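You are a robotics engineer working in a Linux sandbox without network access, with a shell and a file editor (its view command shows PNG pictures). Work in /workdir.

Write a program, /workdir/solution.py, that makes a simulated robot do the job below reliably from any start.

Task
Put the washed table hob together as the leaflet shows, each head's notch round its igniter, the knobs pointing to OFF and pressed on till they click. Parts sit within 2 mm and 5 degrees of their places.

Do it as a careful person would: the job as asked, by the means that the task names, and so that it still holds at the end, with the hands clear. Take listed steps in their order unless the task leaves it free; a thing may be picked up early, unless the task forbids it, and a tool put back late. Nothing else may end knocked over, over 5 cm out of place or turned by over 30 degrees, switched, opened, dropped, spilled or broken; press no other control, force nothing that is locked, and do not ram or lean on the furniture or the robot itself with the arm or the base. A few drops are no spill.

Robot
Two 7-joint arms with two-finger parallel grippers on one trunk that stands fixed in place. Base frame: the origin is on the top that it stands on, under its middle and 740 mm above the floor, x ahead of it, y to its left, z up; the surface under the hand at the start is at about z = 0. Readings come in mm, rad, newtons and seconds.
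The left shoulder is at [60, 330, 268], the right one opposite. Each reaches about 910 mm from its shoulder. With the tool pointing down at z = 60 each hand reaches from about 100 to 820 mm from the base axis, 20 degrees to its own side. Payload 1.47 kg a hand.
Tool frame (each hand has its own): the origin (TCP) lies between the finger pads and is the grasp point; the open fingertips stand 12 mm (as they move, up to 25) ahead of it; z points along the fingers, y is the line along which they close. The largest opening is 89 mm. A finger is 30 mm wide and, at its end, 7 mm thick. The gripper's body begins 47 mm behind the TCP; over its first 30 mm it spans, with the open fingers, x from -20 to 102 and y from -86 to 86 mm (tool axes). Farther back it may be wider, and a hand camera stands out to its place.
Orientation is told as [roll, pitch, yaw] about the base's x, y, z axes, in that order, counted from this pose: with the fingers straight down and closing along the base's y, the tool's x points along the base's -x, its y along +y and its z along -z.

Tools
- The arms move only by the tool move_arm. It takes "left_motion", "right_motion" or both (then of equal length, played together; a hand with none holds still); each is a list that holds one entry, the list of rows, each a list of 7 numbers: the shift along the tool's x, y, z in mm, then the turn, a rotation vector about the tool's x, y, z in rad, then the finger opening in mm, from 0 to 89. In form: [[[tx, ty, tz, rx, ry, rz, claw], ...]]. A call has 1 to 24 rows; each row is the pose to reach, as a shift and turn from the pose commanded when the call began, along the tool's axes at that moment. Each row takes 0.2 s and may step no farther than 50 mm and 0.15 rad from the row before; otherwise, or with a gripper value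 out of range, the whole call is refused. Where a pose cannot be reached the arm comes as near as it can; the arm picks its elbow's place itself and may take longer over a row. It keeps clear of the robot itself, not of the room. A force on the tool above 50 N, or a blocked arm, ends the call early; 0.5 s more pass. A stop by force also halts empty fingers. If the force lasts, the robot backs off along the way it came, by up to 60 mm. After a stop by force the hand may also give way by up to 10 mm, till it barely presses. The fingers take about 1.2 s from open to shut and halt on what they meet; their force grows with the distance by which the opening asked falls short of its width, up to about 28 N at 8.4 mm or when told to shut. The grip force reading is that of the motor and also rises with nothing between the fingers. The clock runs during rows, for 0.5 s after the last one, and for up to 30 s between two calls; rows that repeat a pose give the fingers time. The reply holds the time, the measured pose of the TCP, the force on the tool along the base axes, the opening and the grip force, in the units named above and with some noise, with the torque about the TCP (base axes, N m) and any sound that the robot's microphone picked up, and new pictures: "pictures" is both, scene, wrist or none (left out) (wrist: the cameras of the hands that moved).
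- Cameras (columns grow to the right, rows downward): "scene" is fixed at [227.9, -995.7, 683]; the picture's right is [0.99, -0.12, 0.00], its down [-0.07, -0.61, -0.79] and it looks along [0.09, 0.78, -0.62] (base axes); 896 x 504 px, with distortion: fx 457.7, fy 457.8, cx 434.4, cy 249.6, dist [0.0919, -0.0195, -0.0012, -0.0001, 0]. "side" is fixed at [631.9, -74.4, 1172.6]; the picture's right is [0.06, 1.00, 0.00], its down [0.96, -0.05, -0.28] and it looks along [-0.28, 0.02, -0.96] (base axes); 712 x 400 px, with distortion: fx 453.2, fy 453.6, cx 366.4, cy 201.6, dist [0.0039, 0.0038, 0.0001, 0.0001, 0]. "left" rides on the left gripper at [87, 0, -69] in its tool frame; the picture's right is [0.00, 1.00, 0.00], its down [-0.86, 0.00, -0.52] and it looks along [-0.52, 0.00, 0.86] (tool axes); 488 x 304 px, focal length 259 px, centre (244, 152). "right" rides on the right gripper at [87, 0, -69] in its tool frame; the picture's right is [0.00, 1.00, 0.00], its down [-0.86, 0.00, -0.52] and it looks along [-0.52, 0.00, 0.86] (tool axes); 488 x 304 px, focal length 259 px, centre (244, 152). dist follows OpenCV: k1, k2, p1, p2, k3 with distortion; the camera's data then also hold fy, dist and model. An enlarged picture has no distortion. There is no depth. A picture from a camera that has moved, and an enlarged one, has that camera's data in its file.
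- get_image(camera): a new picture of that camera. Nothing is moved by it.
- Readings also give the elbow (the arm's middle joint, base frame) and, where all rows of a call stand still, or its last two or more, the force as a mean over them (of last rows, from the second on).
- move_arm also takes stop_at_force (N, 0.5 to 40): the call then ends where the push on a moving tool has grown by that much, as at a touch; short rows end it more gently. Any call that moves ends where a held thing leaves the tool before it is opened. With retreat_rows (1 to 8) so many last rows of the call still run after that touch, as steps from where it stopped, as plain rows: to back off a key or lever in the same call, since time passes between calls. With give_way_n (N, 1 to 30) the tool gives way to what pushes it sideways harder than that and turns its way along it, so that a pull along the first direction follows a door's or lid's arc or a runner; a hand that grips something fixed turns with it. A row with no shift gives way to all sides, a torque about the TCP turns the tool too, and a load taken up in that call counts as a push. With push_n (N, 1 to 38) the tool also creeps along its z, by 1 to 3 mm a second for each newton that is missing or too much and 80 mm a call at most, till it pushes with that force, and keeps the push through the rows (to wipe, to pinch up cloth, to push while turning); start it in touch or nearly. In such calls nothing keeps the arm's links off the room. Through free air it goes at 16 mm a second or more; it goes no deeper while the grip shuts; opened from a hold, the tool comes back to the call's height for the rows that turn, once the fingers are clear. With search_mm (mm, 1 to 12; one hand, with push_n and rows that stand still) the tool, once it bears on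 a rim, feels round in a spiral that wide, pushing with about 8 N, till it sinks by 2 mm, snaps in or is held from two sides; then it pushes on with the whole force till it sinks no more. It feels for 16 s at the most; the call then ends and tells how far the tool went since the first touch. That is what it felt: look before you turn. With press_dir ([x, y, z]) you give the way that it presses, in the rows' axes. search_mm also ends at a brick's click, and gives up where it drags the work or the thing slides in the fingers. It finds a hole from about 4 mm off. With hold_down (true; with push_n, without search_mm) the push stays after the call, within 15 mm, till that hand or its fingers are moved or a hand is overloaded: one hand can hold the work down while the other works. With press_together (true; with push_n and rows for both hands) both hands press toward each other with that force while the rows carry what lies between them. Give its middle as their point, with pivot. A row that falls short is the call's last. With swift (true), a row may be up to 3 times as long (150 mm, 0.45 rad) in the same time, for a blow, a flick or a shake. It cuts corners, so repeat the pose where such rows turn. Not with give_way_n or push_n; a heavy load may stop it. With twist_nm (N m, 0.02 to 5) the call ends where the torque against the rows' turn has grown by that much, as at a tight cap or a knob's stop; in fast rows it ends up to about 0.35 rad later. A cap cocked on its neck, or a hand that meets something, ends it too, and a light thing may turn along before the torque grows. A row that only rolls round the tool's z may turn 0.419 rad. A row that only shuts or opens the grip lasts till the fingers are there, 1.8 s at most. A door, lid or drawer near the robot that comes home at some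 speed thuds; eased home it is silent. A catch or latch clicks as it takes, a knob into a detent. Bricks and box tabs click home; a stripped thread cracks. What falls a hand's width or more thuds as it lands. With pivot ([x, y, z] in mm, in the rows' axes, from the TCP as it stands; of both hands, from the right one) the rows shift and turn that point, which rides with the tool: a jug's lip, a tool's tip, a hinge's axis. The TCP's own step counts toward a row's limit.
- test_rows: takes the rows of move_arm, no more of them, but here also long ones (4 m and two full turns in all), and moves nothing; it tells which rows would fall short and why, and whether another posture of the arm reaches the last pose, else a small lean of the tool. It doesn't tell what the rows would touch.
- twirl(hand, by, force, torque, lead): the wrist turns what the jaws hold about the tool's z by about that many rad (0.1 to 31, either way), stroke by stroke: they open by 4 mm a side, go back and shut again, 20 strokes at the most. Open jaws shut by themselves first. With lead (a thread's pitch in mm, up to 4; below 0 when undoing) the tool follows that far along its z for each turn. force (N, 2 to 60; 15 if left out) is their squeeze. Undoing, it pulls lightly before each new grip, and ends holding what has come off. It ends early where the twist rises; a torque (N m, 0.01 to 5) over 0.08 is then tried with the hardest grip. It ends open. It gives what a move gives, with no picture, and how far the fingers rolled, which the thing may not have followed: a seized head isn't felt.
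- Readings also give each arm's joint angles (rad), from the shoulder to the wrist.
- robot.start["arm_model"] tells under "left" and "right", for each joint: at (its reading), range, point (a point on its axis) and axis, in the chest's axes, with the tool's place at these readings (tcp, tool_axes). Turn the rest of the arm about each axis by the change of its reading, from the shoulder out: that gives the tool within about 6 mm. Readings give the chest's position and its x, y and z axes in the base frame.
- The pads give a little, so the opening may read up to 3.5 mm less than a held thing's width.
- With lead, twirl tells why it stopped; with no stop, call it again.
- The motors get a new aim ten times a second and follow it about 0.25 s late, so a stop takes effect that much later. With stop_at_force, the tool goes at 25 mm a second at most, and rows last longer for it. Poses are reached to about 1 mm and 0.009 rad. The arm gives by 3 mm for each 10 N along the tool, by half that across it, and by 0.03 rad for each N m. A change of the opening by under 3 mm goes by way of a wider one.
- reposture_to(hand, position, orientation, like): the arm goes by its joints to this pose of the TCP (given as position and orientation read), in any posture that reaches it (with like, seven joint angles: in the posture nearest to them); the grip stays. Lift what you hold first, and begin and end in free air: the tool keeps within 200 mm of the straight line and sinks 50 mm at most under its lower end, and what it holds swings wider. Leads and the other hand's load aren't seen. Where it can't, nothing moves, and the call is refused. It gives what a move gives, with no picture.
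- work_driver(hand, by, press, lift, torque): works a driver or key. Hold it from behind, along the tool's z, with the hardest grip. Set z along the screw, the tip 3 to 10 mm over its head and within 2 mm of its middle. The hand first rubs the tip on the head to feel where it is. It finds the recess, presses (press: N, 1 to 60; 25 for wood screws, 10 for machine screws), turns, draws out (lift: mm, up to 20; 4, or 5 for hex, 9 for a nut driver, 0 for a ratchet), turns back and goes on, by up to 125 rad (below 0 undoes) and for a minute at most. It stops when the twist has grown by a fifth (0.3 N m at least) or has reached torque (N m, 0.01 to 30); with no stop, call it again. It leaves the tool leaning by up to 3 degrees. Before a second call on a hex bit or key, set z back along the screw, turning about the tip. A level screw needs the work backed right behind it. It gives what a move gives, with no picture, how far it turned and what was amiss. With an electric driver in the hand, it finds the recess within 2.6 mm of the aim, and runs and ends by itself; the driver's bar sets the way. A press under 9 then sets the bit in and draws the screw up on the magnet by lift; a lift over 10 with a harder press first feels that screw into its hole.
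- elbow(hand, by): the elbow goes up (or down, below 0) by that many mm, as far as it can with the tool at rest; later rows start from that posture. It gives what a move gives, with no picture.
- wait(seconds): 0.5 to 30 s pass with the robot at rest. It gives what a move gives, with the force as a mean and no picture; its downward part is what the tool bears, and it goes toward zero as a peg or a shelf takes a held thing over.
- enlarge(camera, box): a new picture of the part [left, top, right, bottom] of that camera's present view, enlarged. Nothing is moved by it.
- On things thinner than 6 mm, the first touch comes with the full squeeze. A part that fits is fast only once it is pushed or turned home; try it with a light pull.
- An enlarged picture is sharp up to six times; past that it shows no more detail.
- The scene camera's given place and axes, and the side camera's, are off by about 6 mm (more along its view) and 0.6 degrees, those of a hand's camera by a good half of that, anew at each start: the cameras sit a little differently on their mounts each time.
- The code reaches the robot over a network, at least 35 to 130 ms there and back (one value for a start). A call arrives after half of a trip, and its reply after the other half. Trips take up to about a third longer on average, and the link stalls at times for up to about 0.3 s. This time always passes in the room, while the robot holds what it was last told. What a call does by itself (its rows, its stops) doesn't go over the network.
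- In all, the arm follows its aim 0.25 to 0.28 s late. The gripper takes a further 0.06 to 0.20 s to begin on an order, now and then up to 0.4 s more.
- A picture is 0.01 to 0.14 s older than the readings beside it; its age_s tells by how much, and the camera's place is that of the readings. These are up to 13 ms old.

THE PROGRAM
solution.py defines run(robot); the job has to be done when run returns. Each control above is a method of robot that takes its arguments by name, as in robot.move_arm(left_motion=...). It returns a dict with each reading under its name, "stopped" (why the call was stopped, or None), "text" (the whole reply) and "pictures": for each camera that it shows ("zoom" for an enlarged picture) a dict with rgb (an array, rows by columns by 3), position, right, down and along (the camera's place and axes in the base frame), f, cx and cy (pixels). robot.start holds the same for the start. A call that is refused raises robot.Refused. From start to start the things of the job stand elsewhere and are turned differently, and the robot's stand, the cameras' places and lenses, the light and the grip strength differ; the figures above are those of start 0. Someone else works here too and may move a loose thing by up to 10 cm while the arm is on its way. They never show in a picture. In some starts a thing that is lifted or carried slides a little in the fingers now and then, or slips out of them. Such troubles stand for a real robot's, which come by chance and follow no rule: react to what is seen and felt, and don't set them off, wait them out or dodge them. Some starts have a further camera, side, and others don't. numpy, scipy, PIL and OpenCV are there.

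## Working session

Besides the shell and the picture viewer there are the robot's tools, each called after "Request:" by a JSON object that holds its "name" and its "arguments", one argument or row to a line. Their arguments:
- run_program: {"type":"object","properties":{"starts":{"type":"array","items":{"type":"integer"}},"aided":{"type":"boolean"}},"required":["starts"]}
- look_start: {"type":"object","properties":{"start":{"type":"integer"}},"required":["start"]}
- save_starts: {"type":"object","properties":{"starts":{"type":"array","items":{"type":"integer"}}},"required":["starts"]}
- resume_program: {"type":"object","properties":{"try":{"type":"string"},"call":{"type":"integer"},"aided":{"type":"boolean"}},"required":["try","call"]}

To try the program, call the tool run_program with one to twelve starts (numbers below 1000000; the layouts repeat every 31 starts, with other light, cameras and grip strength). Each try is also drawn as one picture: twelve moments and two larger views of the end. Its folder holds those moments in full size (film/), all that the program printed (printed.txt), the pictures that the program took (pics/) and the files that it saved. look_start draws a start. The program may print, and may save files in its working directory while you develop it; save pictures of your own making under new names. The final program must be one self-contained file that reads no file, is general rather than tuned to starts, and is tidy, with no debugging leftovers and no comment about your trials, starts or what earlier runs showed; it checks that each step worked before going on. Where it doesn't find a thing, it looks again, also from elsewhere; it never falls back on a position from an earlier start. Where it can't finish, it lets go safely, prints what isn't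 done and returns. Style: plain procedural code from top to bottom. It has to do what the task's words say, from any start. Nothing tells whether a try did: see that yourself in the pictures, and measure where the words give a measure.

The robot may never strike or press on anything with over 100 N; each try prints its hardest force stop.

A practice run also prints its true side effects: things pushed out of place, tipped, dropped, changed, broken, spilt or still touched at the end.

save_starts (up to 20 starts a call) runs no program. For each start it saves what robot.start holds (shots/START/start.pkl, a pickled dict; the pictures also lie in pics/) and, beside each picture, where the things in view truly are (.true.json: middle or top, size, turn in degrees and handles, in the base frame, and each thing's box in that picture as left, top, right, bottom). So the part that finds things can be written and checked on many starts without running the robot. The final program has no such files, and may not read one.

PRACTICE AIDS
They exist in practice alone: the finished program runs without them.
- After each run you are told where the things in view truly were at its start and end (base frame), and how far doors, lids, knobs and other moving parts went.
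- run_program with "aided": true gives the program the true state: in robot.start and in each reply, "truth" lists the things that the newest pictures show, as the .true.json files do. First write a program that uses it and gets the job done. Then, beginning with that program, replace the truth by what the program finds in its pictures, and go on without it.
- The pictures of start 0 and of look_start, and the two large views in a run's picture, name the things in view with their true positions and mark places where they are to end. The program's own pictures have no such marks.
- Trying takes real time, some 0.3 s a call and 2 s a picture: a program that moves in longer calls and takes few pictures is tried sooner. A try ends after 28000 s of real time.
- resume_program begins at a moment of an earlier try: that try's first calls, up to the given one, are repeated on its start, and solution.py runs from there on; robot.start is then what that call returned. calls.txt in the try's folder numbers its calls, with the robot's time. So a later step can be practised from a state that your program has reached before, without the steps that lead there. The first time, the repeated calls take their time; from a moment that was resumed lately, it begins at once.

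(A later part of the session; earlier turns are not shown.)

View /workdir/dev/b.png

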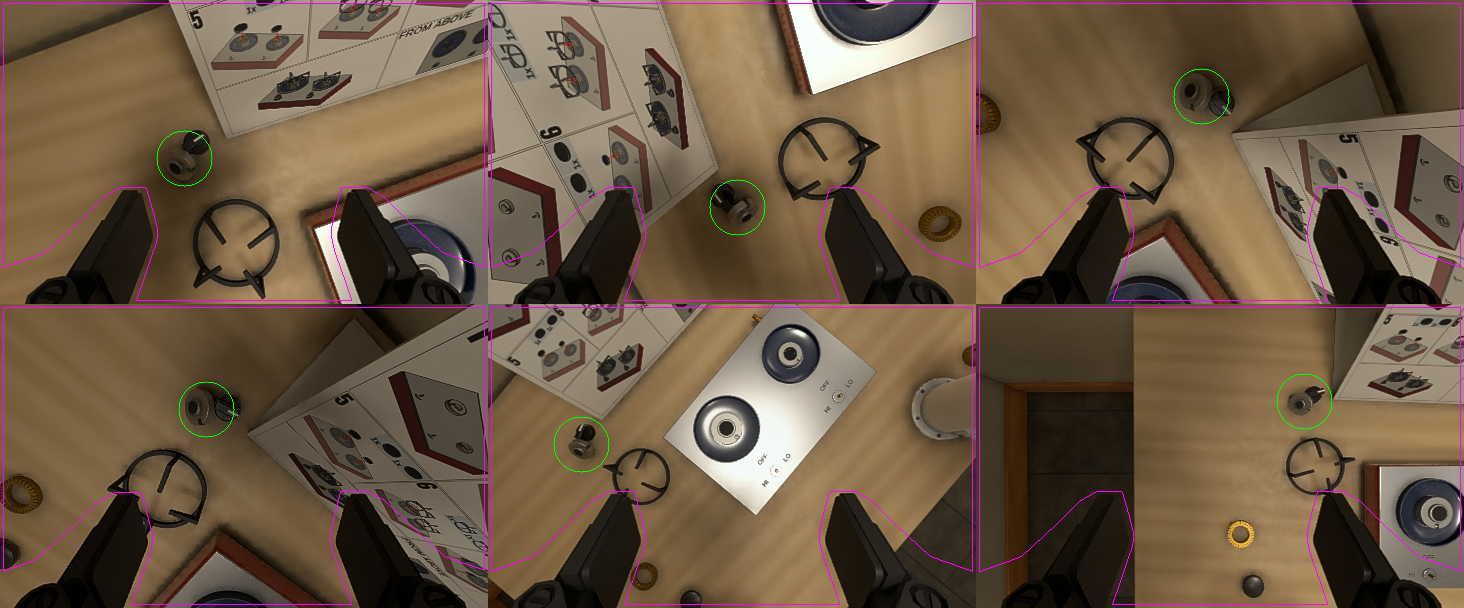

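```bash
cd /workdir; wc -l src/*.py; cat dev/build.sh; cat src/a_geometry.py src/b_shapes.py
```

```text
  115 src/a_geometry.py
  144 src/b_shapes.py
  203 src/c_vision.py
  115 src/d_finding.py
  127 src/e_arms.py
  256 src/f_room.py
  114 src/g_survey.py
  300 src/g_tumbled.py
  206 src/h_plan.py
  300 src/i_steps.py
 1880 total
#!/bin/bash
# usage: build.sh [final]
cd /workdir; cat src/[a-z]_*.py > solution.py
[ "$1" = final ] || cat dev/hooks.py >> solution.py
python3 -m py_compile solution.py && wc -l solution.py
"""Assembles a two-burner table hob from its loose parts.

The hand cameras find the hob, the leaflet stand and the parts by fitting edge
models to pictures.  Each part is then picked up, measured in the fingers, set
down by touch and checked in its place.  Lengths are in mm, angles in rad, and
poses are 4 x 4 matrices in the base frame unless another frame is named.
"""
from types import SimpleNamespace as Record

import cv2
import numpy as np
from scipy.ndimage import map_coordinates
from scipy.optimize import least_squares
from scipy.spatial.transform import Rotation

TURN = 2 * np.pi
DEG = np.pi / 180
UP = np.array([0.0, 0.0, 1.0])
DOWN = np.diag([-1.0, 1.0, -1.0])

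# The hob's own frame: origin on the table under the middle of the top plate,
# y from the knobs toward the burners, which is also where OFF is printed.
PLATE_Z = 62.0
SEATS = {"large": (-85.0, 30.0), "small": (92.0, 30.0)}
SPINDLES = {"large": (-85.0, -87.0), "small": (92.0, -87.0)}

# The leaflet's steps in order: height and heading of each part on the hob.
STEPS = {
    "dish": (62.0, 0.0),
    "head": (63.0, -90 * DEG),
    "ring": (82.0, 0.0),
    "cap": (88.0, 0.0),
    "support": (62.0, 0.0),
    "knob": (65.0, 90 * DEG),
}


# ---------------------------------------------------------------- geometry

def pose(position=(0, 0, 0), yaw=0.0):
    result = np.eye(4)
    result[:2, :2] = [[np.cos(yaw), -np.sin(yaw)], [np.sin(yaw), np.cos(yaw)]]
    result[:3, 3] = position
    return result


def frame(position, axes):
    result = np.eye(4)
    result[:3, :3] = axes
    result[:3, 3] = position
    return result


def twist(values):
    """The pose given by a shift and a rotation vector."""
    return frame(values[:3], Rotation.from_rotvec(values[3:6]).as_matrix())


def untwist(where):
    return np.r_[where[:3, 3], Rotation.from_matrix(where[:3, :3]).as_rotvec()]


def between(a, b):
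    """Pose b as seen from pose a."""
    return np.linalg.inv(a) @ b


def tool_pose(position, yaw=0.0, lean=0.0):
    """Fingers down, leaning about the line along which they close."""
    return frame(position, Rotation.from_euler("yz", [lean, yaw]).as_matrix() @ DOWN)


def raised(where, height):
    return pose((0, 0, height)) @ where


def shifted(where, shifts):
    """A stack of poses: this one moved by each of the shifts."""
    poses = np.repeat(where[None], len(shifts), axis=0)
    poses[:, :3, 3] += shifts
    return poses


def placed(where, points):
    """Points carried by one pose or by a stack of poses."""
    return points @ np.swapaxes(where[..., :3, :3], -1, -2) + where[..., None, :3, 3]


def heading(where):
    return np.arctan2(-where[..., 0, 1], where[..., 1, 1])


def tilt(where):
    return np.arccos(np.clip(where[2, 2], -1, 1))


def wrapped(angle, period=TURN):
    return (angle + period / 2) % period - period / 2


def apart(a, b):
    """Distance between two poses, seen from above."""
    return np.hypot(*(a[:2, 3] - b[:2, 3]))


def lattice(*axes):
    return np.stack(np.meshgrid(*axes, indexing="ij"), -1).reshape(-1, len(axes))


def span(half, step):
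    """Evenly spaced values from -half to half, zero among them."""
    count = int(round(half / step))
    return np.arange(-count, count + 1) * step


# ------------------------------------------------------------------ shapes
# An edge is a row of points with their directions (n x 6).  A shape has top
# edges, which show from anywhere above, low edges, which its own tubes and
# blocks may hide, and marks, the edges that tell how it is turned.

def hoop(radius, z, centre=(0, 0), count=48, gap=0.0):
    angle = gap + (np.arange(count) + 0.5) / count * (TURN - 2 * gap)
    cos, sin, zero = np.cos(angle), np.sin(angle), np.zeros(count)
    return np.c_[centre[0] + radius * cos, centre[1] + radius * sin, zero + z, -sin, cos, zero]


def rods(corners, count=8):
    """Straight edges from each corner to the next."""
    corners = np.array(corners, float)
    share = (np.arange(count)[:, None] + 0.5) / count
    return np.vstack([np.c_[a + (b - a) * share, np.tile((b - a) / np.linalg.norm(b - a), (count, 1))]
                      for a, b in zip(corners, corners[1:])])


def moved_edges(where, edges):
    return np.c_[placed(where, edges[:, :3]), edges[:, 3:] @ where[:3, :3].T]


def tube(inner, outer, bottom, top, centre=(0, 0)):
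    return (*centre, inner, outer, bottom, top)


def shape(kind, size, radius, height, core, circles, low, tubes, marks=(), blocks=(), period=0.0, gap=0.0):
    """core and circles: (radius, z) of a circle within the material and of the round top edges.

    period is the turn after which the shape looks the same, 0 if it always does."""
    marks = np.vstack(marks) if len(marks) else np.zeros((0, 6))
    top = np.vstack([hoop(r, z, gap=gap if r == radius else 0.0) for r, z in circles])
    return Record(kind=kind, size=size, radius=radius, height=height, core=core, circles=circles, top=top, marks=marks,
                  edges=np.vstack([top, marks, *low]), tubes=tubes, blocks=blocks, period=period)


def dish_shape(size):
    radius, hole = (61.0, 29.1) if size == "large" else (52.0, 23.5)
    return shape("dish", size, radius, 15.0, (radius - 16, 1.0), [(radius, 14.9), (hole, 2.3)],
                 [hoop(radius - 2, 14.9), hoop(radius, 0)],
                 [tube(radius - 2, radius, 0, 14.9), tube(hole, radius, 0, 2.3)])


def head_shape(size):
    """The notch lies on the x axis."""
    radius, boss, bore, root = (27.5, 16.45, 13.2, 19.2) if size == "large" else (22.0, 10.95, 7.7, 13.7)
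    lip, gap = np.sqrt(radius ** 2 - 3.5 ** 2), np.arcsin(3.5 / radius)
    notch = rods([(lip, -3.5, 19), (root, -3.5, 19), (root, 3.5, 19), (lip, 3.5, 19)])
    jambs = [rods([(lip, side, 19), (lip, side, 8.5)]) for side in (-3.5, 3.5)]
    return shape("head", size, radius, 24.0, (radius - 5, 13.7), [(radius, 19.0), (bore, 24.0)],
                 [hoop(radius, 8.5, gap=gap), hoop(boss, 19), hoop(boss - 1.35, 24), hoop(10.6, 1), *jambs],
                 [tube(-1, radius - 0.3, 8.5, 19), tube(-1, boss - 0.3, 18, 23.3), tube(-1, 10.5, 0.5, 9)],
                 [notch], period=TURN, gap=gap)


def ring_shape(size):
    radius, hole = (27.0, 17.1) if size == "large" else (21.45, 11.65)
    return shape("ring", size, radius, 12.0, (radius - 5, 6.0), [(radius, 12.0), (hole + 1, 12.0)],
                 [hoop(radius, 0), hoop(hole, 1), hoop(hole + 1, 0)], [tube(hole, radius, 1, 11), tube(hole + 1, radius, 0, 12)])


def cap_shape(size):
    radius = 27.85 if size == "large" else 22.35
    return shape("cap", size, radius, 15.0, (radius - 6, 9.6), [(radius, 13.2)],
                 [hoop(radius, 6), hoop(radius - 11.4, 6), hoop(radius - 12.7, 0)],
                 [tube(-1, radius, 6, 13.2), tube(-1, 0.6 * radius, 6, 15), tube(-1, radius - 12.7, 0, 7)])


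def support_shape(size):
    """The four arms lie on the diagonals."""
    radius, inner = (68.0, 62.2) if size == "large" else (59.0, 53.3)
    leg = inner + 1
    crest = rods([(radius, -2.8, 55.5), (20, -2.8, 55.5)]), rods([(radius, 2.8, 55.5), (20, 2.8, 55.5)])
    flank = [rods(corners, 5) for side in (-2.8, 2.8) for corners in (
        [(20, side, 48), (leg, side, 48), (leg, side, 8.5)], [(radius, side, 8.5), (radius, side, 55.5)])]
    arms = [pose(yaw=(k + 0.5) * TURN / 4) for k in range(4)]
    blocks = [(arm, start, (radius, 2.8, 55.5)) for arm in arms for start in ((20, -2.8, 48), (leg, -2.8, 0))]
    low = [hoop(radius, 0), hoop(inner, 0)] + [moved_edges(arm, edge) for arm in arms for edge in flank]
    return shape("support", size, radius, 55.5, (radius - 3, 4.2), [(radius, 8.5), (inner, 8.5)], low,
                 [tube(inner, radius, 0, 8.5)], [moved_edges(arm, edge) for arm in arms for edge in crest], blocks, TURN / 4)


def knob_shape():
    """The white pointer lies on the x axis."""
    pointer = [rods([(2, side, 28), (15.9, side, 28)], 14) for side in (-1.35, 1.35)]
    pointer.append(rods([(2, -1, 28), (2, 1, 28)], 3))
    fin = [rods([(-14, side, z), (14, side, z)]) for side in (-5.7, 5.7) for z in (14.4, 27.4)]
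    fin += [rods([(end, -3.5, 27.4), (end, 3.5, 27.4)], 4) for end in (-16.1, 16.1)]
    return shape("knob", "", 18.0, 28.0, (13.0, 6.0), [(16.9, 9.0)],
                 [hoop(18, 0), hoop(16.4, 12.3), hoop(15, 14.4), *fin],
                 [tube(-1, 17.2, 0, 9.5), tube(-1, 16.4, 0, 12.3), tube(-1, 15, 0, 14.4)], pointer,
                 [(pose(), (-16.1, -5.4, 0), (16.1, 5.4, 27.4))], TURN)


def seat_shape(size):
    """The raised seat of a burner, standing on the hob's plate."""
    radius = 28.0 if size == "large" else 22.5
    igniter = hoop(1.5, 17.9, (0, 4.42 - radius), 10)
    return shape("seat", size, radius, 18.0, (radius - 7, 5.0), [(radius - 2, 10.0), (12.5, 10.0)],
                 [hoop(radius, 7.85), hoop(radius, 0), igniter], [tube(11, radius, 0, 7.85), tube(12.5, radius - 2, 0, 10)])


def hob_shape():
    corners = [(x, y, PLATE_Z) for x, y in ((-172, -111.75), (172, -111.75), (172, 111.75), (-172, 111.75))]
    top, low, tubes = [rods(corners + corners[:1], 30)], [], []
    for size in SEATS:
        seat, where = seat_shape(size), pose((*SEATS[size], PLATE_Z))
        top += [moved_edges(where, seat.top), hoop(10.85, 64.5, SPINDLES[size], 30)]
        low += [moved_edges(where, seat.edges[len(seat.top):]), hoop(2.3, 77, SPINDLES[size], 12)]
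        tubes += [tube(*t[2:4], t[4] + PLATE_Z, t[5] + PLATE_Z, SEATS[size]) for t in seat.tubes]
        tubes += [tube(-1, 2.9, 64, 76.5, SPINDLES[size]), tube(-1, 1.5, 70, 79.5, where[:2, 3] + (0, 4.42 - seat.radius))]
    return Record(top=np.vstack(top), edges=np.vstack(top + low), tubes=tubes, blocks=())


def leaflet_shape():
    """The printed face of the leaflet stand, which leans back along its x axis."""
    corners = [(-96, -210, 2), (-96, 210, 2), (96, 210, 265), (96, -210, 265)]
    edges = rods(corners + corners[:1], 24)
    return Record(top=edges, edges=edges, tubes=(), blocks=())


def middle_of(form, where):
    return (where @ pose((0, 0, form.height / 2)))[:3, 3]


def core_of(form, where):
    """The middle of the part's widest circle of material."""
    return (where @ pose((0, 0, form.core[1])))[:3, 3]


def tip_reach(opening):
    """How far the fingertips stand ahead of the tool's origin."""
    return np.sqrt(54.67 ** 2 - (opening / 2 - 9.5) ** 2) - 30


def finger_points(opening):
    """Corner points of one finger and its knuckle, in the tool frame."""
    tip, face = tip_reach(opening), opening / 2
    levels = ((0, 12.5, 6.5), (3, 15, 6.5), (9, 15, 11), (22, 16, 13), (36, 17, 16), (46, 19, 30), (60, 19, 34))
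    return np.array([(x, y, tip - back) for back, half, thick in levels
                     for x in (-half, 0, half) for y in (face, face + thick)])
```

```bash
cd /workdir; cat src/e_arms.py src/f_room.py
```

```text
# -------------------------------------------------------------------- arms

def make_arm(robot, name):
    picture = robot.start["pictures"][name]
    side = 1 if name == "left" else -1
    arm = Record(robot=robot, name=name, side=side, shoulder=np.array([60.0, 330.0 * side, 268.0]), opening=89.0,
                 tint=np.ones(3), calibrated=False, parked=False, load=None, clicks=0, lens=picture["f"])
    take_readings(arm, robot.start)
    arm.mount = between(arm.tool, camera_of(picture))
    arm.aim = arm.tool
    return arm


def take_readings(arm, reply):
    axes = Rotation.from_euler("xyz", reply[arm.name + "_orientation"]).as_matrix() @ DOWN
    arm.tool = frame(reply[arm.name + "_position"], axes)
    arm.width = reply[arm.name + "_width"]
    arm.force = np.array(reply.get(arm.name + "_mean force", reply[arm.name + "_wrist_force"]))
    arm.joints = reply[arm.name + "_joint angles"]
    arm.elbow = np.array(reply[arm.name + "_elbow"])
    arm.stopped = reply.get("stopped")
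    arm.clicks += "snap" in str(reply.get("heard", ""))


def rows_to(arm, poses):
    """Rows for the poses, their turns counted on past half a turn."""
    rows, turn = [], np.zeros(3)
    for where in poses:
        shift, short_way = np.split(untwist(between(arm.aim, where)), 2)
        long_way = short_way * (1 - TURN / max(np.linalg.norm(short_way), 1e-6))
        turn = min(short_way, long_way, key=lambda way: np.linalg.norm(way - turn))
        rows.append([*map(float, shift), *map(float, turn), arm.opening])
    return rows


def move(arm, poses, opening=None, **options):
    """Takes the tool through the poses; True if it came to the last one without a stop.

    Rows count from the pose last commanded, which is kept as arm.aim and put right by the readings."""
    arm.parked = False
    if opening is not None:
        arm.opening = float(min(opening, 89.0))
    for start in range(0, len(poses), 22):
        some = poses[start:start + 22]
        take_readings(arm, arm.robot.move_arm(**{arm.name + "_motion": [rows_to(arm, some)]}, **options))
        arm.aim = some[-1]
        error = untwist(between(arm.aim, arm.tool))
        shift, turn = np.linalg.norm(error[:3]), np.linalg.norm(error[3:])
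        if turn > 0.014 or "measured" in (arm.stopped or ""):
            arm.aim = arm.tool
        elif arm.stopped or shift > 2.0:
            arm.aim = frame(arm.tool[:3, 3], arm.aim[:3, :3])
        if arm.stopped or shift > 15.0 or turn > 0.05:
            return False
    return True


def thinned(poses, count):
    """At most so many of the poses, the last among them."""
    return poses[::-int(np.ceil(len(poses) / count))][::-1]


def in_reach(arm, poses):
    """Asks the robot whether the arm can pass through the poses from where it is now."""
    try:
        reply = arm.robot.test_rows(**{arm.name + "_motion": [rows_to(arm, thinned(poses, 24))]})
    except arm.robot.Refused:
        return False
    return "every row is in reach" in reply["text"]


def straight(start, goal, step=46.0):
    """Poses on the straight way to goal, near enough to each other to serve as rows."""
    shift, turn = goal[:3, 3] - start[:3, 3], untwist(between(start, goal))[3:]
    count = int(np.ceil(max(np.linalg.norm(shift) / step, np.linalg.norm(turn) / 0.14, 1)))
    return [frame(start[:3, 3] + shift * k / count, start[:3, :3] @ Rotation.from_rotvec(turn * k / count).as_matrix())
            for k in range(1, count + 1)]


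def go(arm, goal, opening=None, step=46.0, **options):
    return move(arm, straight(arm.aim, goal, step) + [goal], opening, **options)


def rise(arm, height, opening=None, step=46.0):
    """Goes straight up, or back along the fingers where the arm cannot do that."""
    goal = raised(arm.aim, height)
    if tilt(goal) < 175 * DEG and not in_reach(arm, [goal]):
        goal = arm.aim @ pose((0, 0, -height))
    go(arm, goal, opening, step)


def lift_elbow(arm):
    """Brings up an elbow that has rolled over to the side, where it hangs low."""
    if abs(np.sin(arm.joints[1]) * np.sin(arm.joints[2])) > 0.4:
        take_readings(arm, arm.robot.elbow(hand=arm.name, by=300))


def descend(arm, goal, stages, up=UP, held=np.eye(4)):
    """Goes down to goal in stages (height left, step), each taking out the error that the one before left.

    The error is taken at the held pose.  False after a touch."""
    for height, step in stages:
        arm.aim = pose((arm.tool @ held - arm.aim @ held)[:3, 3]) @ arm.aim
        if not move(arm, straight(arm.aim, pose(height * up) @ goal, step), stop_at_force=6):
            return False
    return True


def set_fingers(arm, opening):
    move(arm, [arm.aim], opening)


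def shoot(arm):
    picture = arm.robot.get_image(camera=arm.name)["pictures"][arm.name]
    return Record(arm=arm, picture=picture, tool=arm.tool, width=arm.width)


def shoot_close(arm, point, half):
    """An enlarged picture that reaches about half mm to each side of a point."""
    x, y, depth = between(arm.tool @ arm.mount, pose(point))[:3, 3]
    size = np.clip(arm.lens * half / max(depth, 30.0), 26, 152) * np.array([1.6, 1.0])
    middle = np.clip(arm.lens * np.array([x, y]) / max(depth, 30.0) + (244, 152), size, (488, 304) - size)
    box = [int(round(value)) for value in (*(middle - size), *(middle + size))]
    picture = arm.robot.enlarge(camera=arm.name, box=box)["pictures"]["zoom"]
    return Record(arm=arm, picture=picture, tool=arm.tool, width=arm.width)


# ---------------------------------------------------------------- the room
# What stands in the way is kept as a map of heights.

CELL = 2.5
MAP_CORNER = np.array([-400.0, -1100.0])
TALL = 2000.0


def disc(x, y, radius):
    return hoop(radius, 0, (x, y), 24)[:, :2]


def slab(where, x_from, x_to, half_y):
    corners = [(x_from, -half_y, 0), (x_to, -half_y, 0), (x_to, half_y, 0), (x_from, half_y, 0)]
    return placed(where, np.array(corners))[:, :2]


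def solids(form, where):
    """Heights and outlines of the tubes and blocks of an upright shape."""
    for x, y, inner, outer, _, top in form.tubes:
        x, y, z = placed(where, np.array([(x, y, top)]))[0]
        yield z, [disc(x, y, radius) for radius in (outer, inner) if radius > 0]
    for inside, low, high in form.blocks:
        yield where[2, 3] + high[2], [slab(where @ inside, low[0], high[0], high[1])]


def obstacles(world, without, fine):
    """Heights and outlines of all known things but the parts in without; parts count as solid unless fine."""
    things = [(60, disc(0, 0, 53)), (100, slab(pose(), -115, 73, 29)), (TALL, slab(pose(), -300, 18, 19))]
    for arm in world.arms:
        things += [(15, disc(*arm.shoulder[:2], 64)), (TALL, disc(*arm.shoulder[:2], 52)),
                   (70, slab(pose(arm.shoulder), -100, 0, 35))]
    standing = [part for part in world.parts if part.where is not None]
    if world.leaflet is None:
        things.append((270, slab(pose(), 480, 1000, 1100)))
    else:
        things += [(1.37 * (x + 108), slab(world.leaflet, x, 96, 214)) for x in range(-96, 96, 12)]
        wall = max([slab(world.leaflet, -96, 96, 210)[:, 0].max()] + [part.where[0, 3] + 62 for part in standing])
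        things.append((TALL, slab(pose(), wall, 1000, 1100)))
    if world.hob is not None:
        things += [(PLATE_Z, slab(world.hob, -175, 175, 115)), (39, slab(world.hob @ pose((0, 115, 0)), 112, 128, 24))]
    things = [(height, [corners]) for height, corners in things]
    if world.hob is not None:
        things += solids(hob_shape(), world.hob)
    for part in standing:
        if any(part is other for other in without):
            continue
        if fine and tilt(part.where) < 5 * DEG:
            things += solids(part.form, part.where)
        else:
            points = placed(part.where, outline(part.form))
            things.append((points[:, 2].max(), [cv2.convexHull(points[:, :2].astype(np.float32))[:, 0]]))
    return things


def outline(form):
    """Points on the cylinder that encloses a part."""
    return np.vstack([hoop(form.radius, z, count=16)[:, :3] for z in (0, form.height)] + [np.zeros(3)])


def height_maps(world, margins, without=(), fine=False):
    """Maps on which everything is wider by each of the margins."""
    heights = np.zeros((int(2200 / CELL), int(1400 / CELL)), np.float32)
    for height, outlines in sorted(obstacles(world, without, fine), key=lambda thing: thing[0]):
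        cv2.fillPoly(heights, [np.rint((corners - MAP_CORNER) / CELL).astype(np.int32) for corners in outlines], float(height))
    sizes = [2 * int(round(margin / CELL)) + 1 for margin in margins]
    return [cv2.dilate(heights, cv2.getStructuringElement(cv2.MORPH_ELLIPSE, (size, size))) for size in sizes]


def intrusion(heights, tools, points):
    """For each tool pose, how far it would have to rise for the points to clear the map."""
    points = placed(tools, points)
    return (pick_pixels(heights, (points[..., :2] - MAP_CORNER) / CELL) - points[..., 2]).max(-1)


def hand_points(opening):
    """Points on the fingers, the gripper's body, its camera and the wrist, in the tool frame."""
    finger = finger_points(opening)
    wrist = [hoop(52, z, count=12)[:, :3] for z in (-120, -180, -240, -300)]
    camera = [lattice([58, 80, 105], span(30, 30), [-43]), lattice([112], span(18, 18), [-86]), lattice([85], [0], [-108])]
    return np.vstack([finger, finger * (1, -1, 1), lattice(span(38, 19), span(52, 26), [-40]),
                      lattice([-60], span(30, 30), [-66, -115]), *camera, *wrist])


def roll_of(arm, tools):
    """The tool's heading counted from the line out of the shoulder; the wrist cannot pass through 0."""
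    out = tools[..., :3, 3] - 250 * tools[..., :3, 2] - arm.shoulder
    return (heading(tools) - np.arctan2(out[..., 1], out[..., 0])) % TURN


def wrist_roll(arm):
    return np.pi + arm.side * arm.joints[6]


def column_gap(arm, tools):
    """For each tool pose, how near the hand comes to the axis of either arm's column."""
    points = placed(tools, np.vstack([lattice([-20, 40, 102], span(86, 43), [-47, -77]),
                                      lattice(span(15, 15), span(44, 44), [10]), hoop(45, -180, count=8)[:, :3]]))
    return np.hypot(points[..., 0] - arm.shoulder[0], abs(points[..., 1]) - abs(arm.shoulder[1])).min(-1)


def strain(arm, tools):
    """A cost for each tool pose: 0 where the arm is at ease, infinite where it cannot get."""
    axis = tools[..., :3, 2]
    flange = tools[..., :3, 3] - 250 * axis - arm.shoulder
    out = flange * (1, 1, 0)
    spread = np.linalg.norm(out, axis=-1)
    out -= (out * axis).sum(-1, keepdims=True) * axis
    stretch = np.linalg.norm(flange - 76 * out / np.linalg.norm(out, axis=-1, keepdims=True), axis=-1)
    roll, gap = abs(roll_of(arm, tools) - np.pi), column_gap(arm, tools)
    neighbour = np.hypot(flange[..., 0], flange[..., 1] + 2 * arm.shoulder[1])
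    cost = 0.1 * roll ** 2 + np.maximum(0, stretch - 600) / 40 + np.maximum(0, 150 - stretch) / 40
    cost += np.maximum(0, 300 - neighbour) / 60 + np.maximum(0, 88 - gap) / 10
    possible = (stretch > 113) & (stretch < 642) & (spread > 120) & (roll < 163 * DEG) & (gap > 64) & (neighbour > 180)
    return np.where(possible, cost, np.inf)


def swing(arm, start, goal, roll):
    """Poses from start to goal on an arc well clear of the shoulder, the wrist turning on from roll."""
    ends = []
    for tool in (start, goal):
        x, y = tool[:2, 3] - arm.shoulder[:2]
        bearing, yaw = np.arctan2(y, x), heading(tool)
        yaw += TURN * round(((roll_of(arm, tool) if ends else roll) + bearing - yaw) / TURN)
        lean = Rotation.from_matrix(pose(yaw=-yaw)[:3, :3] @ tool[:3, :3] @ DOWN).as_rotvec()
        ends.append(np.r_[np.hypot(x, y), bearing, tool[2, 3], yaw, lean])
    change, (first, last) = ends[1] - ends[0], (end[0] for end in ends)
    length = np.linalg.norm([change[0], change[1] * max(first, last, 190), change[2]])
    count, poses = int(np.ceil(max(length / 30, np.linalg.norm(change[3:]) / 0.135, 1))), []
    for k in range(count + 1):
        radius, bearing, z, yaw, *lean = ends[0] + change * k / count
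        radius = max(radius, min(190, first + 25 * k, last + 25 * (count - k)))
        position = (*(arm.shoulder[:2] + radius * np.array([np.cos(bearing), np.sin(bearing)])), z)
        poses.append(pose(position, yaw) @ frame((0, 0, 0), Rotation.from_rotvec(lean).as_matrix() @ DOWN))
    return np.array(poses)


def cheapest_track(places, costs):
    """One place out of each row of places, from the middle of the first row to the middle of the last."""
    lanes = np.arange(places.shape[1])
    total, choices = np.where(lanes == len(lanes) // 2, 0.0, np.inf), []
    for k in range(1, len(places)):
        length = np.linalg.norm(places[k][:, None] - places[k - 1][None], axis=2) + 1
        sums = total + np.where(length < 56, length ** 1.2 * (costs[k][:, None] + costs[k - 1][None]), np.inf)
        choices.append(sums.argmin(1))
        total = sums.min(1)
    track = [len(lanes) // 2]
    for choice in reversed(choices):
        track.insert(0, choice[track[0]])
    return np.arange(len(places)), np.array(track)


def routes(world, arm, start, goal, opening, roll, load=None, held=None):
    """Ways from start to goal that keep the hand off everything, the best first.

    A load goes low and round other things, so that it falls only a little if it slips."""
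    arc, points = swing(arm, start, goal, roll), hand_points(opening)
    along = np.gradient(arc[:, :2, 3] @ (1, 1j)) + 1e-6
    shifts = np.outer(1j * along / abs(along), span(170, 10))
    tools = np.repeat(arc[:, None], shifts.shape[1], axis=1)
    tools[..., :2, 3] += np.stack([shifts.real, shifts.imag], -1)
    if load is not None:
        points = np.vstack([points, placed(held, outline(load.form))])
    needs = [tools[..., 2, 3] + intrusion(np.maximum(heights + 20, 70) if load is None else heights + 13, tools, points)
             for heights in height_maps(world, (22, 12, 0), [load])]
    if load is None:
        needs = np.maximum(needs, tools[..., 2, 3])
    costs = needs + np.array([0, 30, 400])[:, None, None]
    tools[..., 2, 3] = np.choose(costs.argmin(0), needs)
    costs = 1 + (costs.min(0) - (costs.min() if load else arc[:, None, 2, 3])) / (15 if load else 60)
    if load is not None:
        x, y = tools[..., 0, 3], tools[..., 1, 3]
        costs += 20 * ((x < 60) | (y < world.table[0]) | (y > world.table[1]))
    ease, ways = np.minimum(strain(arm, tools), 100), []
    for care, stiffness in ((1, 0), (8, 0.01), (1, 1)):
        poses = tools[cheapest_track(tools[..., :2, 3], costs + care * ease + stiffness * abs(shifts))]
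        z = np.r_[start[2, 3], poses[:, 2, 3], goal[2, 3]]
        distance = abs(np.arange(len(z))[:, None] - np.arange(len(z)))
        poses[:, 2, 3] = (z[None] - 45 * np.maximum(distance - 1, 0)).max(1)[1:-1]
        if z.max() < 700 and not any(np.allclose(poses, other) for other in ways):
            ways.append(poses)
            way = [start]
            for where in (*poses, goal):
                if not np.allclose(where, way[-1], atol=1e-3):
                    way += straight(way[-1], where, 49)
            yield way[1:] + [goal]


def follow_route(world, arm, goal):
    """Takes the first route that is in reach, if need be after drawing back along the fingers."""
    held = arm.load.held if arm.load else None
    for back in (0, 80):
        start = arm.aim @ pose((0, 0, -back))
        lead = straight(arm.aim, start, 20) if back else []
        for way in routes(world, arm, start, goal, max(arm.width, arm.opening), wrist_roll(arm), arm.load, held):
            if in_reach(arm, lead + way):
                arrived = move(arm, lead + way)
                if arrived and not arm.load:
                    lift_elbow(arm)
                return arrived
    return False


def reposture(arm, goal):
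    """Rises clear of everything and goes to goal by the joints, into an untwisted posture; True if it did."""
    for height in (120, 340):
        if arm.aim[2, 3] < height:
            rise(arm, height - arm.aim[2, 3])
    x, y = goal[:2, 3] - arm.shoulder[:2]
    joints = [-arm.side * np.arctan2(y, x), -0.4, 0, 2.2, 0, 1.3, arm.side * (roll_of(arm, goal) - np.pi)]
    if arm.tool[2, 3] < 200:
        return False
    try:
        take_readings(arm, arm.robot.reposture_to(
            hand=arm.name, position=goal[:3, 3].tolist(), like=[float(angle) for angle in joints],
            orientation=Rotation.from_matrix(goal[:3, :3] @ DOWN).as_euler("xyz").tolist()))
    except arm.robot.Refused:
        return False
    arm.aim = arm.tool
    return apart(arm.tool, goal) < 15


def park(world, arm):
    """Takes the hand up and out to its own side and untwists the arm; True if it is there."""
    if not arm.parked:
        goal = tool_pose(arm.shoulder + (0, 310 * arm.side, 92), -90 * DEG * arm.side)
        arrived = follow_route(world, arm, goal)
        arm.parked = (arrived and abs(arm.joints[2]) < 0.9) or reposture(arm, goal) or arrived
    return arm.parked


def make_room(world, arm):
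    return all(park(world, other) for other in world.arms if other is not arm)


def travel(world, arm, goal, opening=None):
    """Brings the tool to goal, with the other arm out of the way; True if it got there."""
    if opening is not None:
        arm.opening = float(min(opening, 89.0))
    return make_room(world, arm) and follow_route(world, arm, goal)


def look_at(world, arm, point, distance, leans=(0, 15, -15, 31), roll=np.pi):
    """Brings the camera to that distance from a point and faces it; True if it got there."""
    yaws, leans = lattice(np.arange(0, 360, 10) * DEG, np.array(leans) * DEG).T
    tools = np.array([tool_pose((0, 0, 0), yaw, lean) for yaw, lean in zip(yaws, leans)])
    cameras = tools @ arm.mount
    tools[:, :3, 3] = point - distance * cameras[:, :3, 2] - cameras[:, :3, 3]
    cost = 0.3 * strain(arm, tools) + abs(roll_of(arm, tools) - roll) + 0.6 * (np.arange(len(tools)) % (len(tools) // 36))
    cost[intrusion(np.maximum(height_maps(world, [22])[0] + 20, 70), tools, hand_points(89)) > 0] = np.inf
    for _ in range(3):
        best = cost.argmin()
        if np.isfinite(cost[best]) and travel(world, arm, tools[best], 89):
            return True
        cost[abs(wrapped(yaws - yaws[best])) < 35 * DEG] = np.inf
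    return False
```

```bash
cd /workdir; cat src/i_steps.py
```

```text
# ------------------------------------------------------------------- steps

FLAT = (3, 3, 0.01, 1e-4, 1e-4, 0.1)
LOOSE = (2.5, 2.5, 2.5, 0.06, 0.06, 0.1)


def close_view(arm, form, where, extra):
    return make_view(shoot_close(arm, middle_of(form, where), form.radius + extra))


def best_fit(form, view, guesses, spread, turn):
    """Fits the shape from the first guess and from the most promising others; gives pose and quality."""
    merit = edge_match([view], rims_in_sight(form, guesses[0], view), guesses, 2.5)
    starts = [guesses[0]]
    for index in np.argsort(-merit)[:80]:
        if len(starts) < 6 and all(abs(untwist(between(start, guesses[index])) * (1, 1, 1, 30, 30, 0)).max() > 3
                                   for start in starts):
            starts.append(guesses[index])
    fits = [fit(form, [view], turned_to_fit(form, [view], start, 2.0, turn), spread, (2.5, 1.5)) for start in starts]
    where = max(fits, key=lambda result: result[1])[0]
    where = turned_to_fit(form, [view], where @ pose(yaw=heading(between(where, guesses[0]))), 1.0, turn)
    return fit(form, [view], where, spread, (1.5, 1.0, 0.7, 0.5))


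def levelled(view, form, where, guess, doubt):
    """The pose slid along the line of sight to the height of guess, if a picture cannot tell the two apart."""
    middle = middle_of(form, where)
    ray, rise = middle - view.camera[:3, 3], middle_of(form, guess)[2] - middle[2]
    return pose(ray * rise / ray[2]) @ where if abs(rise) < doubt else where


def convincing(view, form, where, quality):
    return quality > 0.7 or (quality > 0.52 and looks_right(view, form, where))


def measure_standing(arm, form, guess):
    """The pose of a part that stands near guess, by a close picture; None if it isn't there."""
    view = close_view(arm, form, guess, 20)
    guesses = np.array([guess] + [pose((x, y, 0)) @ guess for x, y in lattice(span(18, 2), span(18, 2))])
    where, quality = best_fit(form, view, guesses, FLAT, np.pi)
    return where if convincing(view, form, where, quality) else None


def measure_held(arm, part):
    """The part's pose in the tool frame, by a close picture; None if it cannot be made out."""
    guess = arm.tool @ part.held
    view = close_view(arm, part.form, guess, 10)
    pads = arm.tool @ pose((0, 0, tip_reach(arm.width) - 5))
    slides = lattice(span(10, 2.5), [0], np.arange(-2.5, 11, 2.5), [0], span(24, 8) * DEG, [0])
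    guesses = np.array([guess] + [pads @ twist(slide) @ between(pads, guess) for slide in slides])
    where, quality = best_fit(part.form, view, guesses, LOOSE, 12 * DEG)
    where = levelled(view, part.form, where @ pose(yaw=like(part.form, guess, where)), guess, 1.8)
    return between(arm.tool, where) if quality > 0.45 else None


def like(form, guess, where):
    """The turn about its axis, of those that leave a shape the same, which brings where nearest to guess."""
    angle = heading(between(where, guess))
    return form.period * round(angle / form.period) if form.period else angle


def measure_seated(arm, form, goal):
    """The pose of a part that was set down at goal, by a close picture; None if it isn't there or leans much."""
    view = close_view(arm, form, goal, 14)
    shifts = lattice(span(6, 2), span(6, 2), [0, 3, 6, 9], span(8, 8) * DEG, span(8, 8) * DEG, [0])
    where, quality = best_fit(form, view, np.array([goal] + [goal @ twist(shift) for shift in shifts]), LOOSE, np.pi)
    where = where @ pose(yaw=like(form, goal, where))
    if tilt(goal) < 1 * DEG and tilt(where) < 3.5 * DEG and abs(where[2, 3] - goal[2, 3]) < 4.5:
        x, y, _ = middle_of(form, levelled(view, form, where, goal, 5))
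        where = fit(form, [view], pose((x, y, goal[2, 3]), heading(where)), FLAT, (1.0, 0.7, 0.5))[0]
    return where if convincing(view, form, where, quality) and tilt(where) < LEANING else None


def measure(arm, form, guess):
    """The pose of a part near guess; one that has tumbled is only checked, as one picture tells too little of it."""
    if tilt(guess) > LEANING:
        where, quality = fit(form, [close_view(arm, form, guess, 14)], guess, LOOSE)
        return guess if quality > 0.33 and apart(where, guess) < 6 else None
    if guess[2, 3] > 8 or tilt(guess) > 4 * DEG:
        return measure_seated(arm, form, guess)
    return measure_standing(arm, form, pose(guess[:3, 3] * (1, 1, 0), heading(guess)))


def sits_right(where, goal, play):
    error = between(goal, where)
    return (np.hypot(*error[:2, 3]) < play and -3.0 < error[2, 3] < 1.8 and tilt(error) < 3.5 * DEG
            and abs(heading(error)) < 3.8 * DEG)


def is_home(world, part):
    """Whether the part, as last measured, sits in a place of its own on the hob."""
    goals = [goal @ pose(yaw=like(part.form, part.where, goal)) for goal in open_goals(world, part)]
    play = 1.6 if part.lifts < 3 else 2.0
    return any(sits_right(part.where, goal, play) for goal in goals) and (part.form.kind != "knob" or part.clicked)


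def approach(world, part):
    """Brings a hand over the part and measures it there; gives the plan to go on with, or None."""
    for _ in range(4):
        track_others(world, part, [scene_view(world)])
        plan = choose_plan(world, part)
        if plan is None:
            return None
        arm, hold, expected = plan.arm, plan.grip, part.where
        if not travel(world, arm, hover_over(expected, hold), hold.opening):
            part.failures.append((arm, expected @ hold.tool))
            continue
        where = measure(arm, part.form, expected)
        if where is None:
            world.empty.append((part.form, expected))
            part.failures.append((arm, expected @ hold.tool))
            lose(part)
            return None
        part.where = where @ pose(yaw=like(part.form, expected, where))
        part.done = is_home(world, part)
        if part.done:
            return None
        unmoved = apart(where, expected) < 6 and abs(heading(between(expected, part.where))) < 5 * DEG
        if unmoved and not track_others(world, part, [scene_view(world), make_view(shoot(arm))]):
            return plan
    return None


def pick_up(part, plan):
    """Goes down, grips the part and lifts it; True if the fingers hold it."""
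    arm, hold, start = plan.arm, plan.grip, part.where
    grasp = start @ hold.tool
    there = descend(arm, grasp, ((20, 20), (4, 5), (0, 4)), -grasp[:3, 2])
    if there or np.linalg.norm((arm.tool - grasp)[:3, 3]) < 2.5:
        held = between(arm.tool, start)
        set_fingers(arm, 0)
        if -4 < arm.width - hold.width < 3:
            part.origin, part.held, part.where, arm.load = start, held, None, part
            part.lifts, part.clicked = part.lifts + 1, False
            rise(arm, LIFT if start[2, 3] < 8 else ABOVE_SEAT, step=7)
            if still_held(arm, hold):
                return True
            lose(part, arm)
        set_fingers(arm, hold.opening)
    part.failures.append((arm, grasp))
    go(arm, hover_over(start, hold))
    if tilt(start) > LEANING and part.where is not None:
        lose(part)
    return False


def still_held(arm, hold):
    return abs(arm.width - hold.width) < min(5, hold.width - 1.5)


def lower_onto(arm, part, goal):
    """Lowers the held part till it touches; gives the height that it then lacks to goal."""
    tool = goal @ np.linalg.inv(part.held)
    descend(arm, tool, ((20, 10), (11, 4), (3.5, 2.5), (-4, 2.5)), held=part.held)
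    if not arm.stopped:
        go(arm, raised(arm.aim, min(0, 3 - (arm.tool @ part.held)[2, 3])), step=4, stop_at_force=6)
    return arm.tool[2, 3] - tool[2, 3]


def press(arm, force, **options):
    """Pushes straight down with that force."""
    down = [float(value) for value in -arm.aim[2, :3]]
    move(arm, [arm.aim] * 8, push_n=force, press_dir=down, **options)
    arm.aim = frame(arm.tool[:3, 3], arm.aim[:3, :3])


def centre(arm, part, goal):
    """Slides the resting part by what the readings show it to be off its goal, as long as it moves freely."""
    for _ in range(3):
        miss = (goal - arm.tool @ part.held)[:3, 3] * (1, 1, 0)
        if not 0.25 < np.linalg.norm(miss) < 2.0 or not move(arm, [pose(miss) @ arm.aim], stop_at_force=2.5):
            break


def seat(arm, part, goal):
    """Sets the held part on its place on the hob; a knob is pressed on till it clicks."""
    arm.clicks = 0
    short = lower_onto(arm, part, goal)
    if short > 3.0 and not arm.clicks and arm.width > 1.5:
        press(arm, 9, search_mm=3)
    elif part.form.kind != "knob":
        centre(arm, part, goal)
    if part.form.kind == "knob" and not arm.clicks and arm.width > 1.5:
        press(arm, 22)
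    part.clicked = arm.clicks > 0


def let_go(arm, hold):
    """Opens the fingers and draws the hand back to where its camera sees the part."""
    set_fingers(arm, arm.width + 13)
    rise(arm, 20, step=10)
    rise(arm, HOVER - 20, hold.opening)


def carry(world, part, plan):
    """Takes the held part over the plan's goal and measures it in the fingers; True if it can be set down there."""
    arm = plan.arm
    if not travel(world, arm, raised(plan.goal @ plan.grip.tool, ABOVE_SEAT)):
        return False
    if plan.purpose == "tip":
        return True
    for height in (0, 25):
        if height:
            rise(arm, height)
        held = measure_held(arm, part) if still_held(arm, plan.grip) else None
        if held is not None:
            part.held, tool = held, plan.goal @ np.linalg.inv(held)
            return tilt(between(tool, arm.aim)) < 4 * DEG or in_reach(arm, [raised(tool, 20), tool])
    return False


def put_down(world, part, plan):
    """Sets the held part down at the plan's goal, or else where it came from, and checks how it stands."""
    arm, hold, goal = plan.arm, plan.grip, plan.goal
    arrived = carry(world, part, plan)
    if not arrived and still_held(arm, hold):
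        part.failures.append((arm, part.origin @ hold.tool))
        part.stuck.append((arm.name, plan.purpose))
        goal = part.origin
        if not travel(world, arm, raised(goal @ hold.tool, ABOVE_SEAT)):
            goal = raised(arm.aim @ part.held, -30)
    if not still_held(arm, hold):
        part.fell = True
        lose(part, arm)
        rise(arm, HOVER)
        return
    if tilt(goal) > LEANING or plan.purpose == "tip":
        descend(arm, goal @ hold.tool, ((0, 5),))
        lose(part, arm)
        let_go(arm, hold)
        return
    if arrived and plan.purpose == "seat":
        seat(arm, part, goal)
    else:
        lower_onto(arm, part, goal)
    part.where, part.held, arm.load = arm.tool @ part.held, None, None
    let_go(arm, hold)
    where = measure(arm, part.form, goal if arrived else part.where)
    if where is None:
        part.failures.append((arm, goal @ hold.tool))
    else:
        part.where = where
        part.done = is_home(world, part)


def put_on_hob(world, part):
    """Works on one part until it sits in its place; True if it does."""
    while not part.done and part.attempts < 14:
        part.attempts += 1
        if part.where is None and not look_for(world, part):
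            break
        plan = approach(world, part)
        if plan is not None and pick_up(part, plan):
            put_down(world, part, plan)
    return part.done


def check_others(world, fallen):
    """Looks at the parts that a falling one may have hit; any that has shifted is to be done again."""
    for part in world.parts:
        if part is not fallen and part.done and not part.clicked and stack_at(world, part.where)[-1] is part:
            middle = middle_of(part.form, part.where)
            arm = next((arm for arm in nearest_first(world, middle) if look_at(world, arm, middle, 170)), None)
            if arm is not None:
                where = measure_seated(arm, part.form, part.where)
                part.done = where is not None and sits_right(where, part.where @ pose(yaw=like(part.form, where, part.where)), 1.5)


def make_parts():
    """The parts in the order of the leaflet's steps."""
    forms = [make(size) for make in (dish_shape, head_shape, ring_shape, cap_shape, support_shape) for size in SEATS]
    return [Record(form=form, where=None, held=None, done=False, clicked=False, fell=False, lifts=0, attempts=0, alarms=0,
                   failures=[], stuck=[], last_seen=pose((300, 0, 0))) for form in forms + [knob_shape()] * 2]


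def assemble(world):
    """Puts the parts on in the leaflet's order, and stops at one that cannot be done."""
    across = [world.hob[1, 3]] + [part.where[1, 3] for part in world.parts if part.where is not None]
    world.table = (min(across), max(across))
    align_scene(world)
    while not all(part.done for part in world.parts):
        part = next(part for part in world.parts if not part.done)
        if not put_on_hob(world, part):
            return
        if part.fell:
            part.fell = False
            check_others(world, part)


def run(robot):
    world = Record(arms=[make_arm(robot, "left"), make_arm(robot, "right")], parts=make_parts(),
                   hob=None, leaflet=None, empty=[], scene_shift=np.zeros(2))
    if survey(world):
        assemble(world)
    else:
        print("The hob was not found.")
    for arm in world.arms:
        park(world, arm)
    missing = [f"{part.form.size} {part.form.kind}".strip() for part in world.parts if not part.done]
    print("Not done: " + ", ".join(missing) + "." if missing else "The hob is put together.")
```

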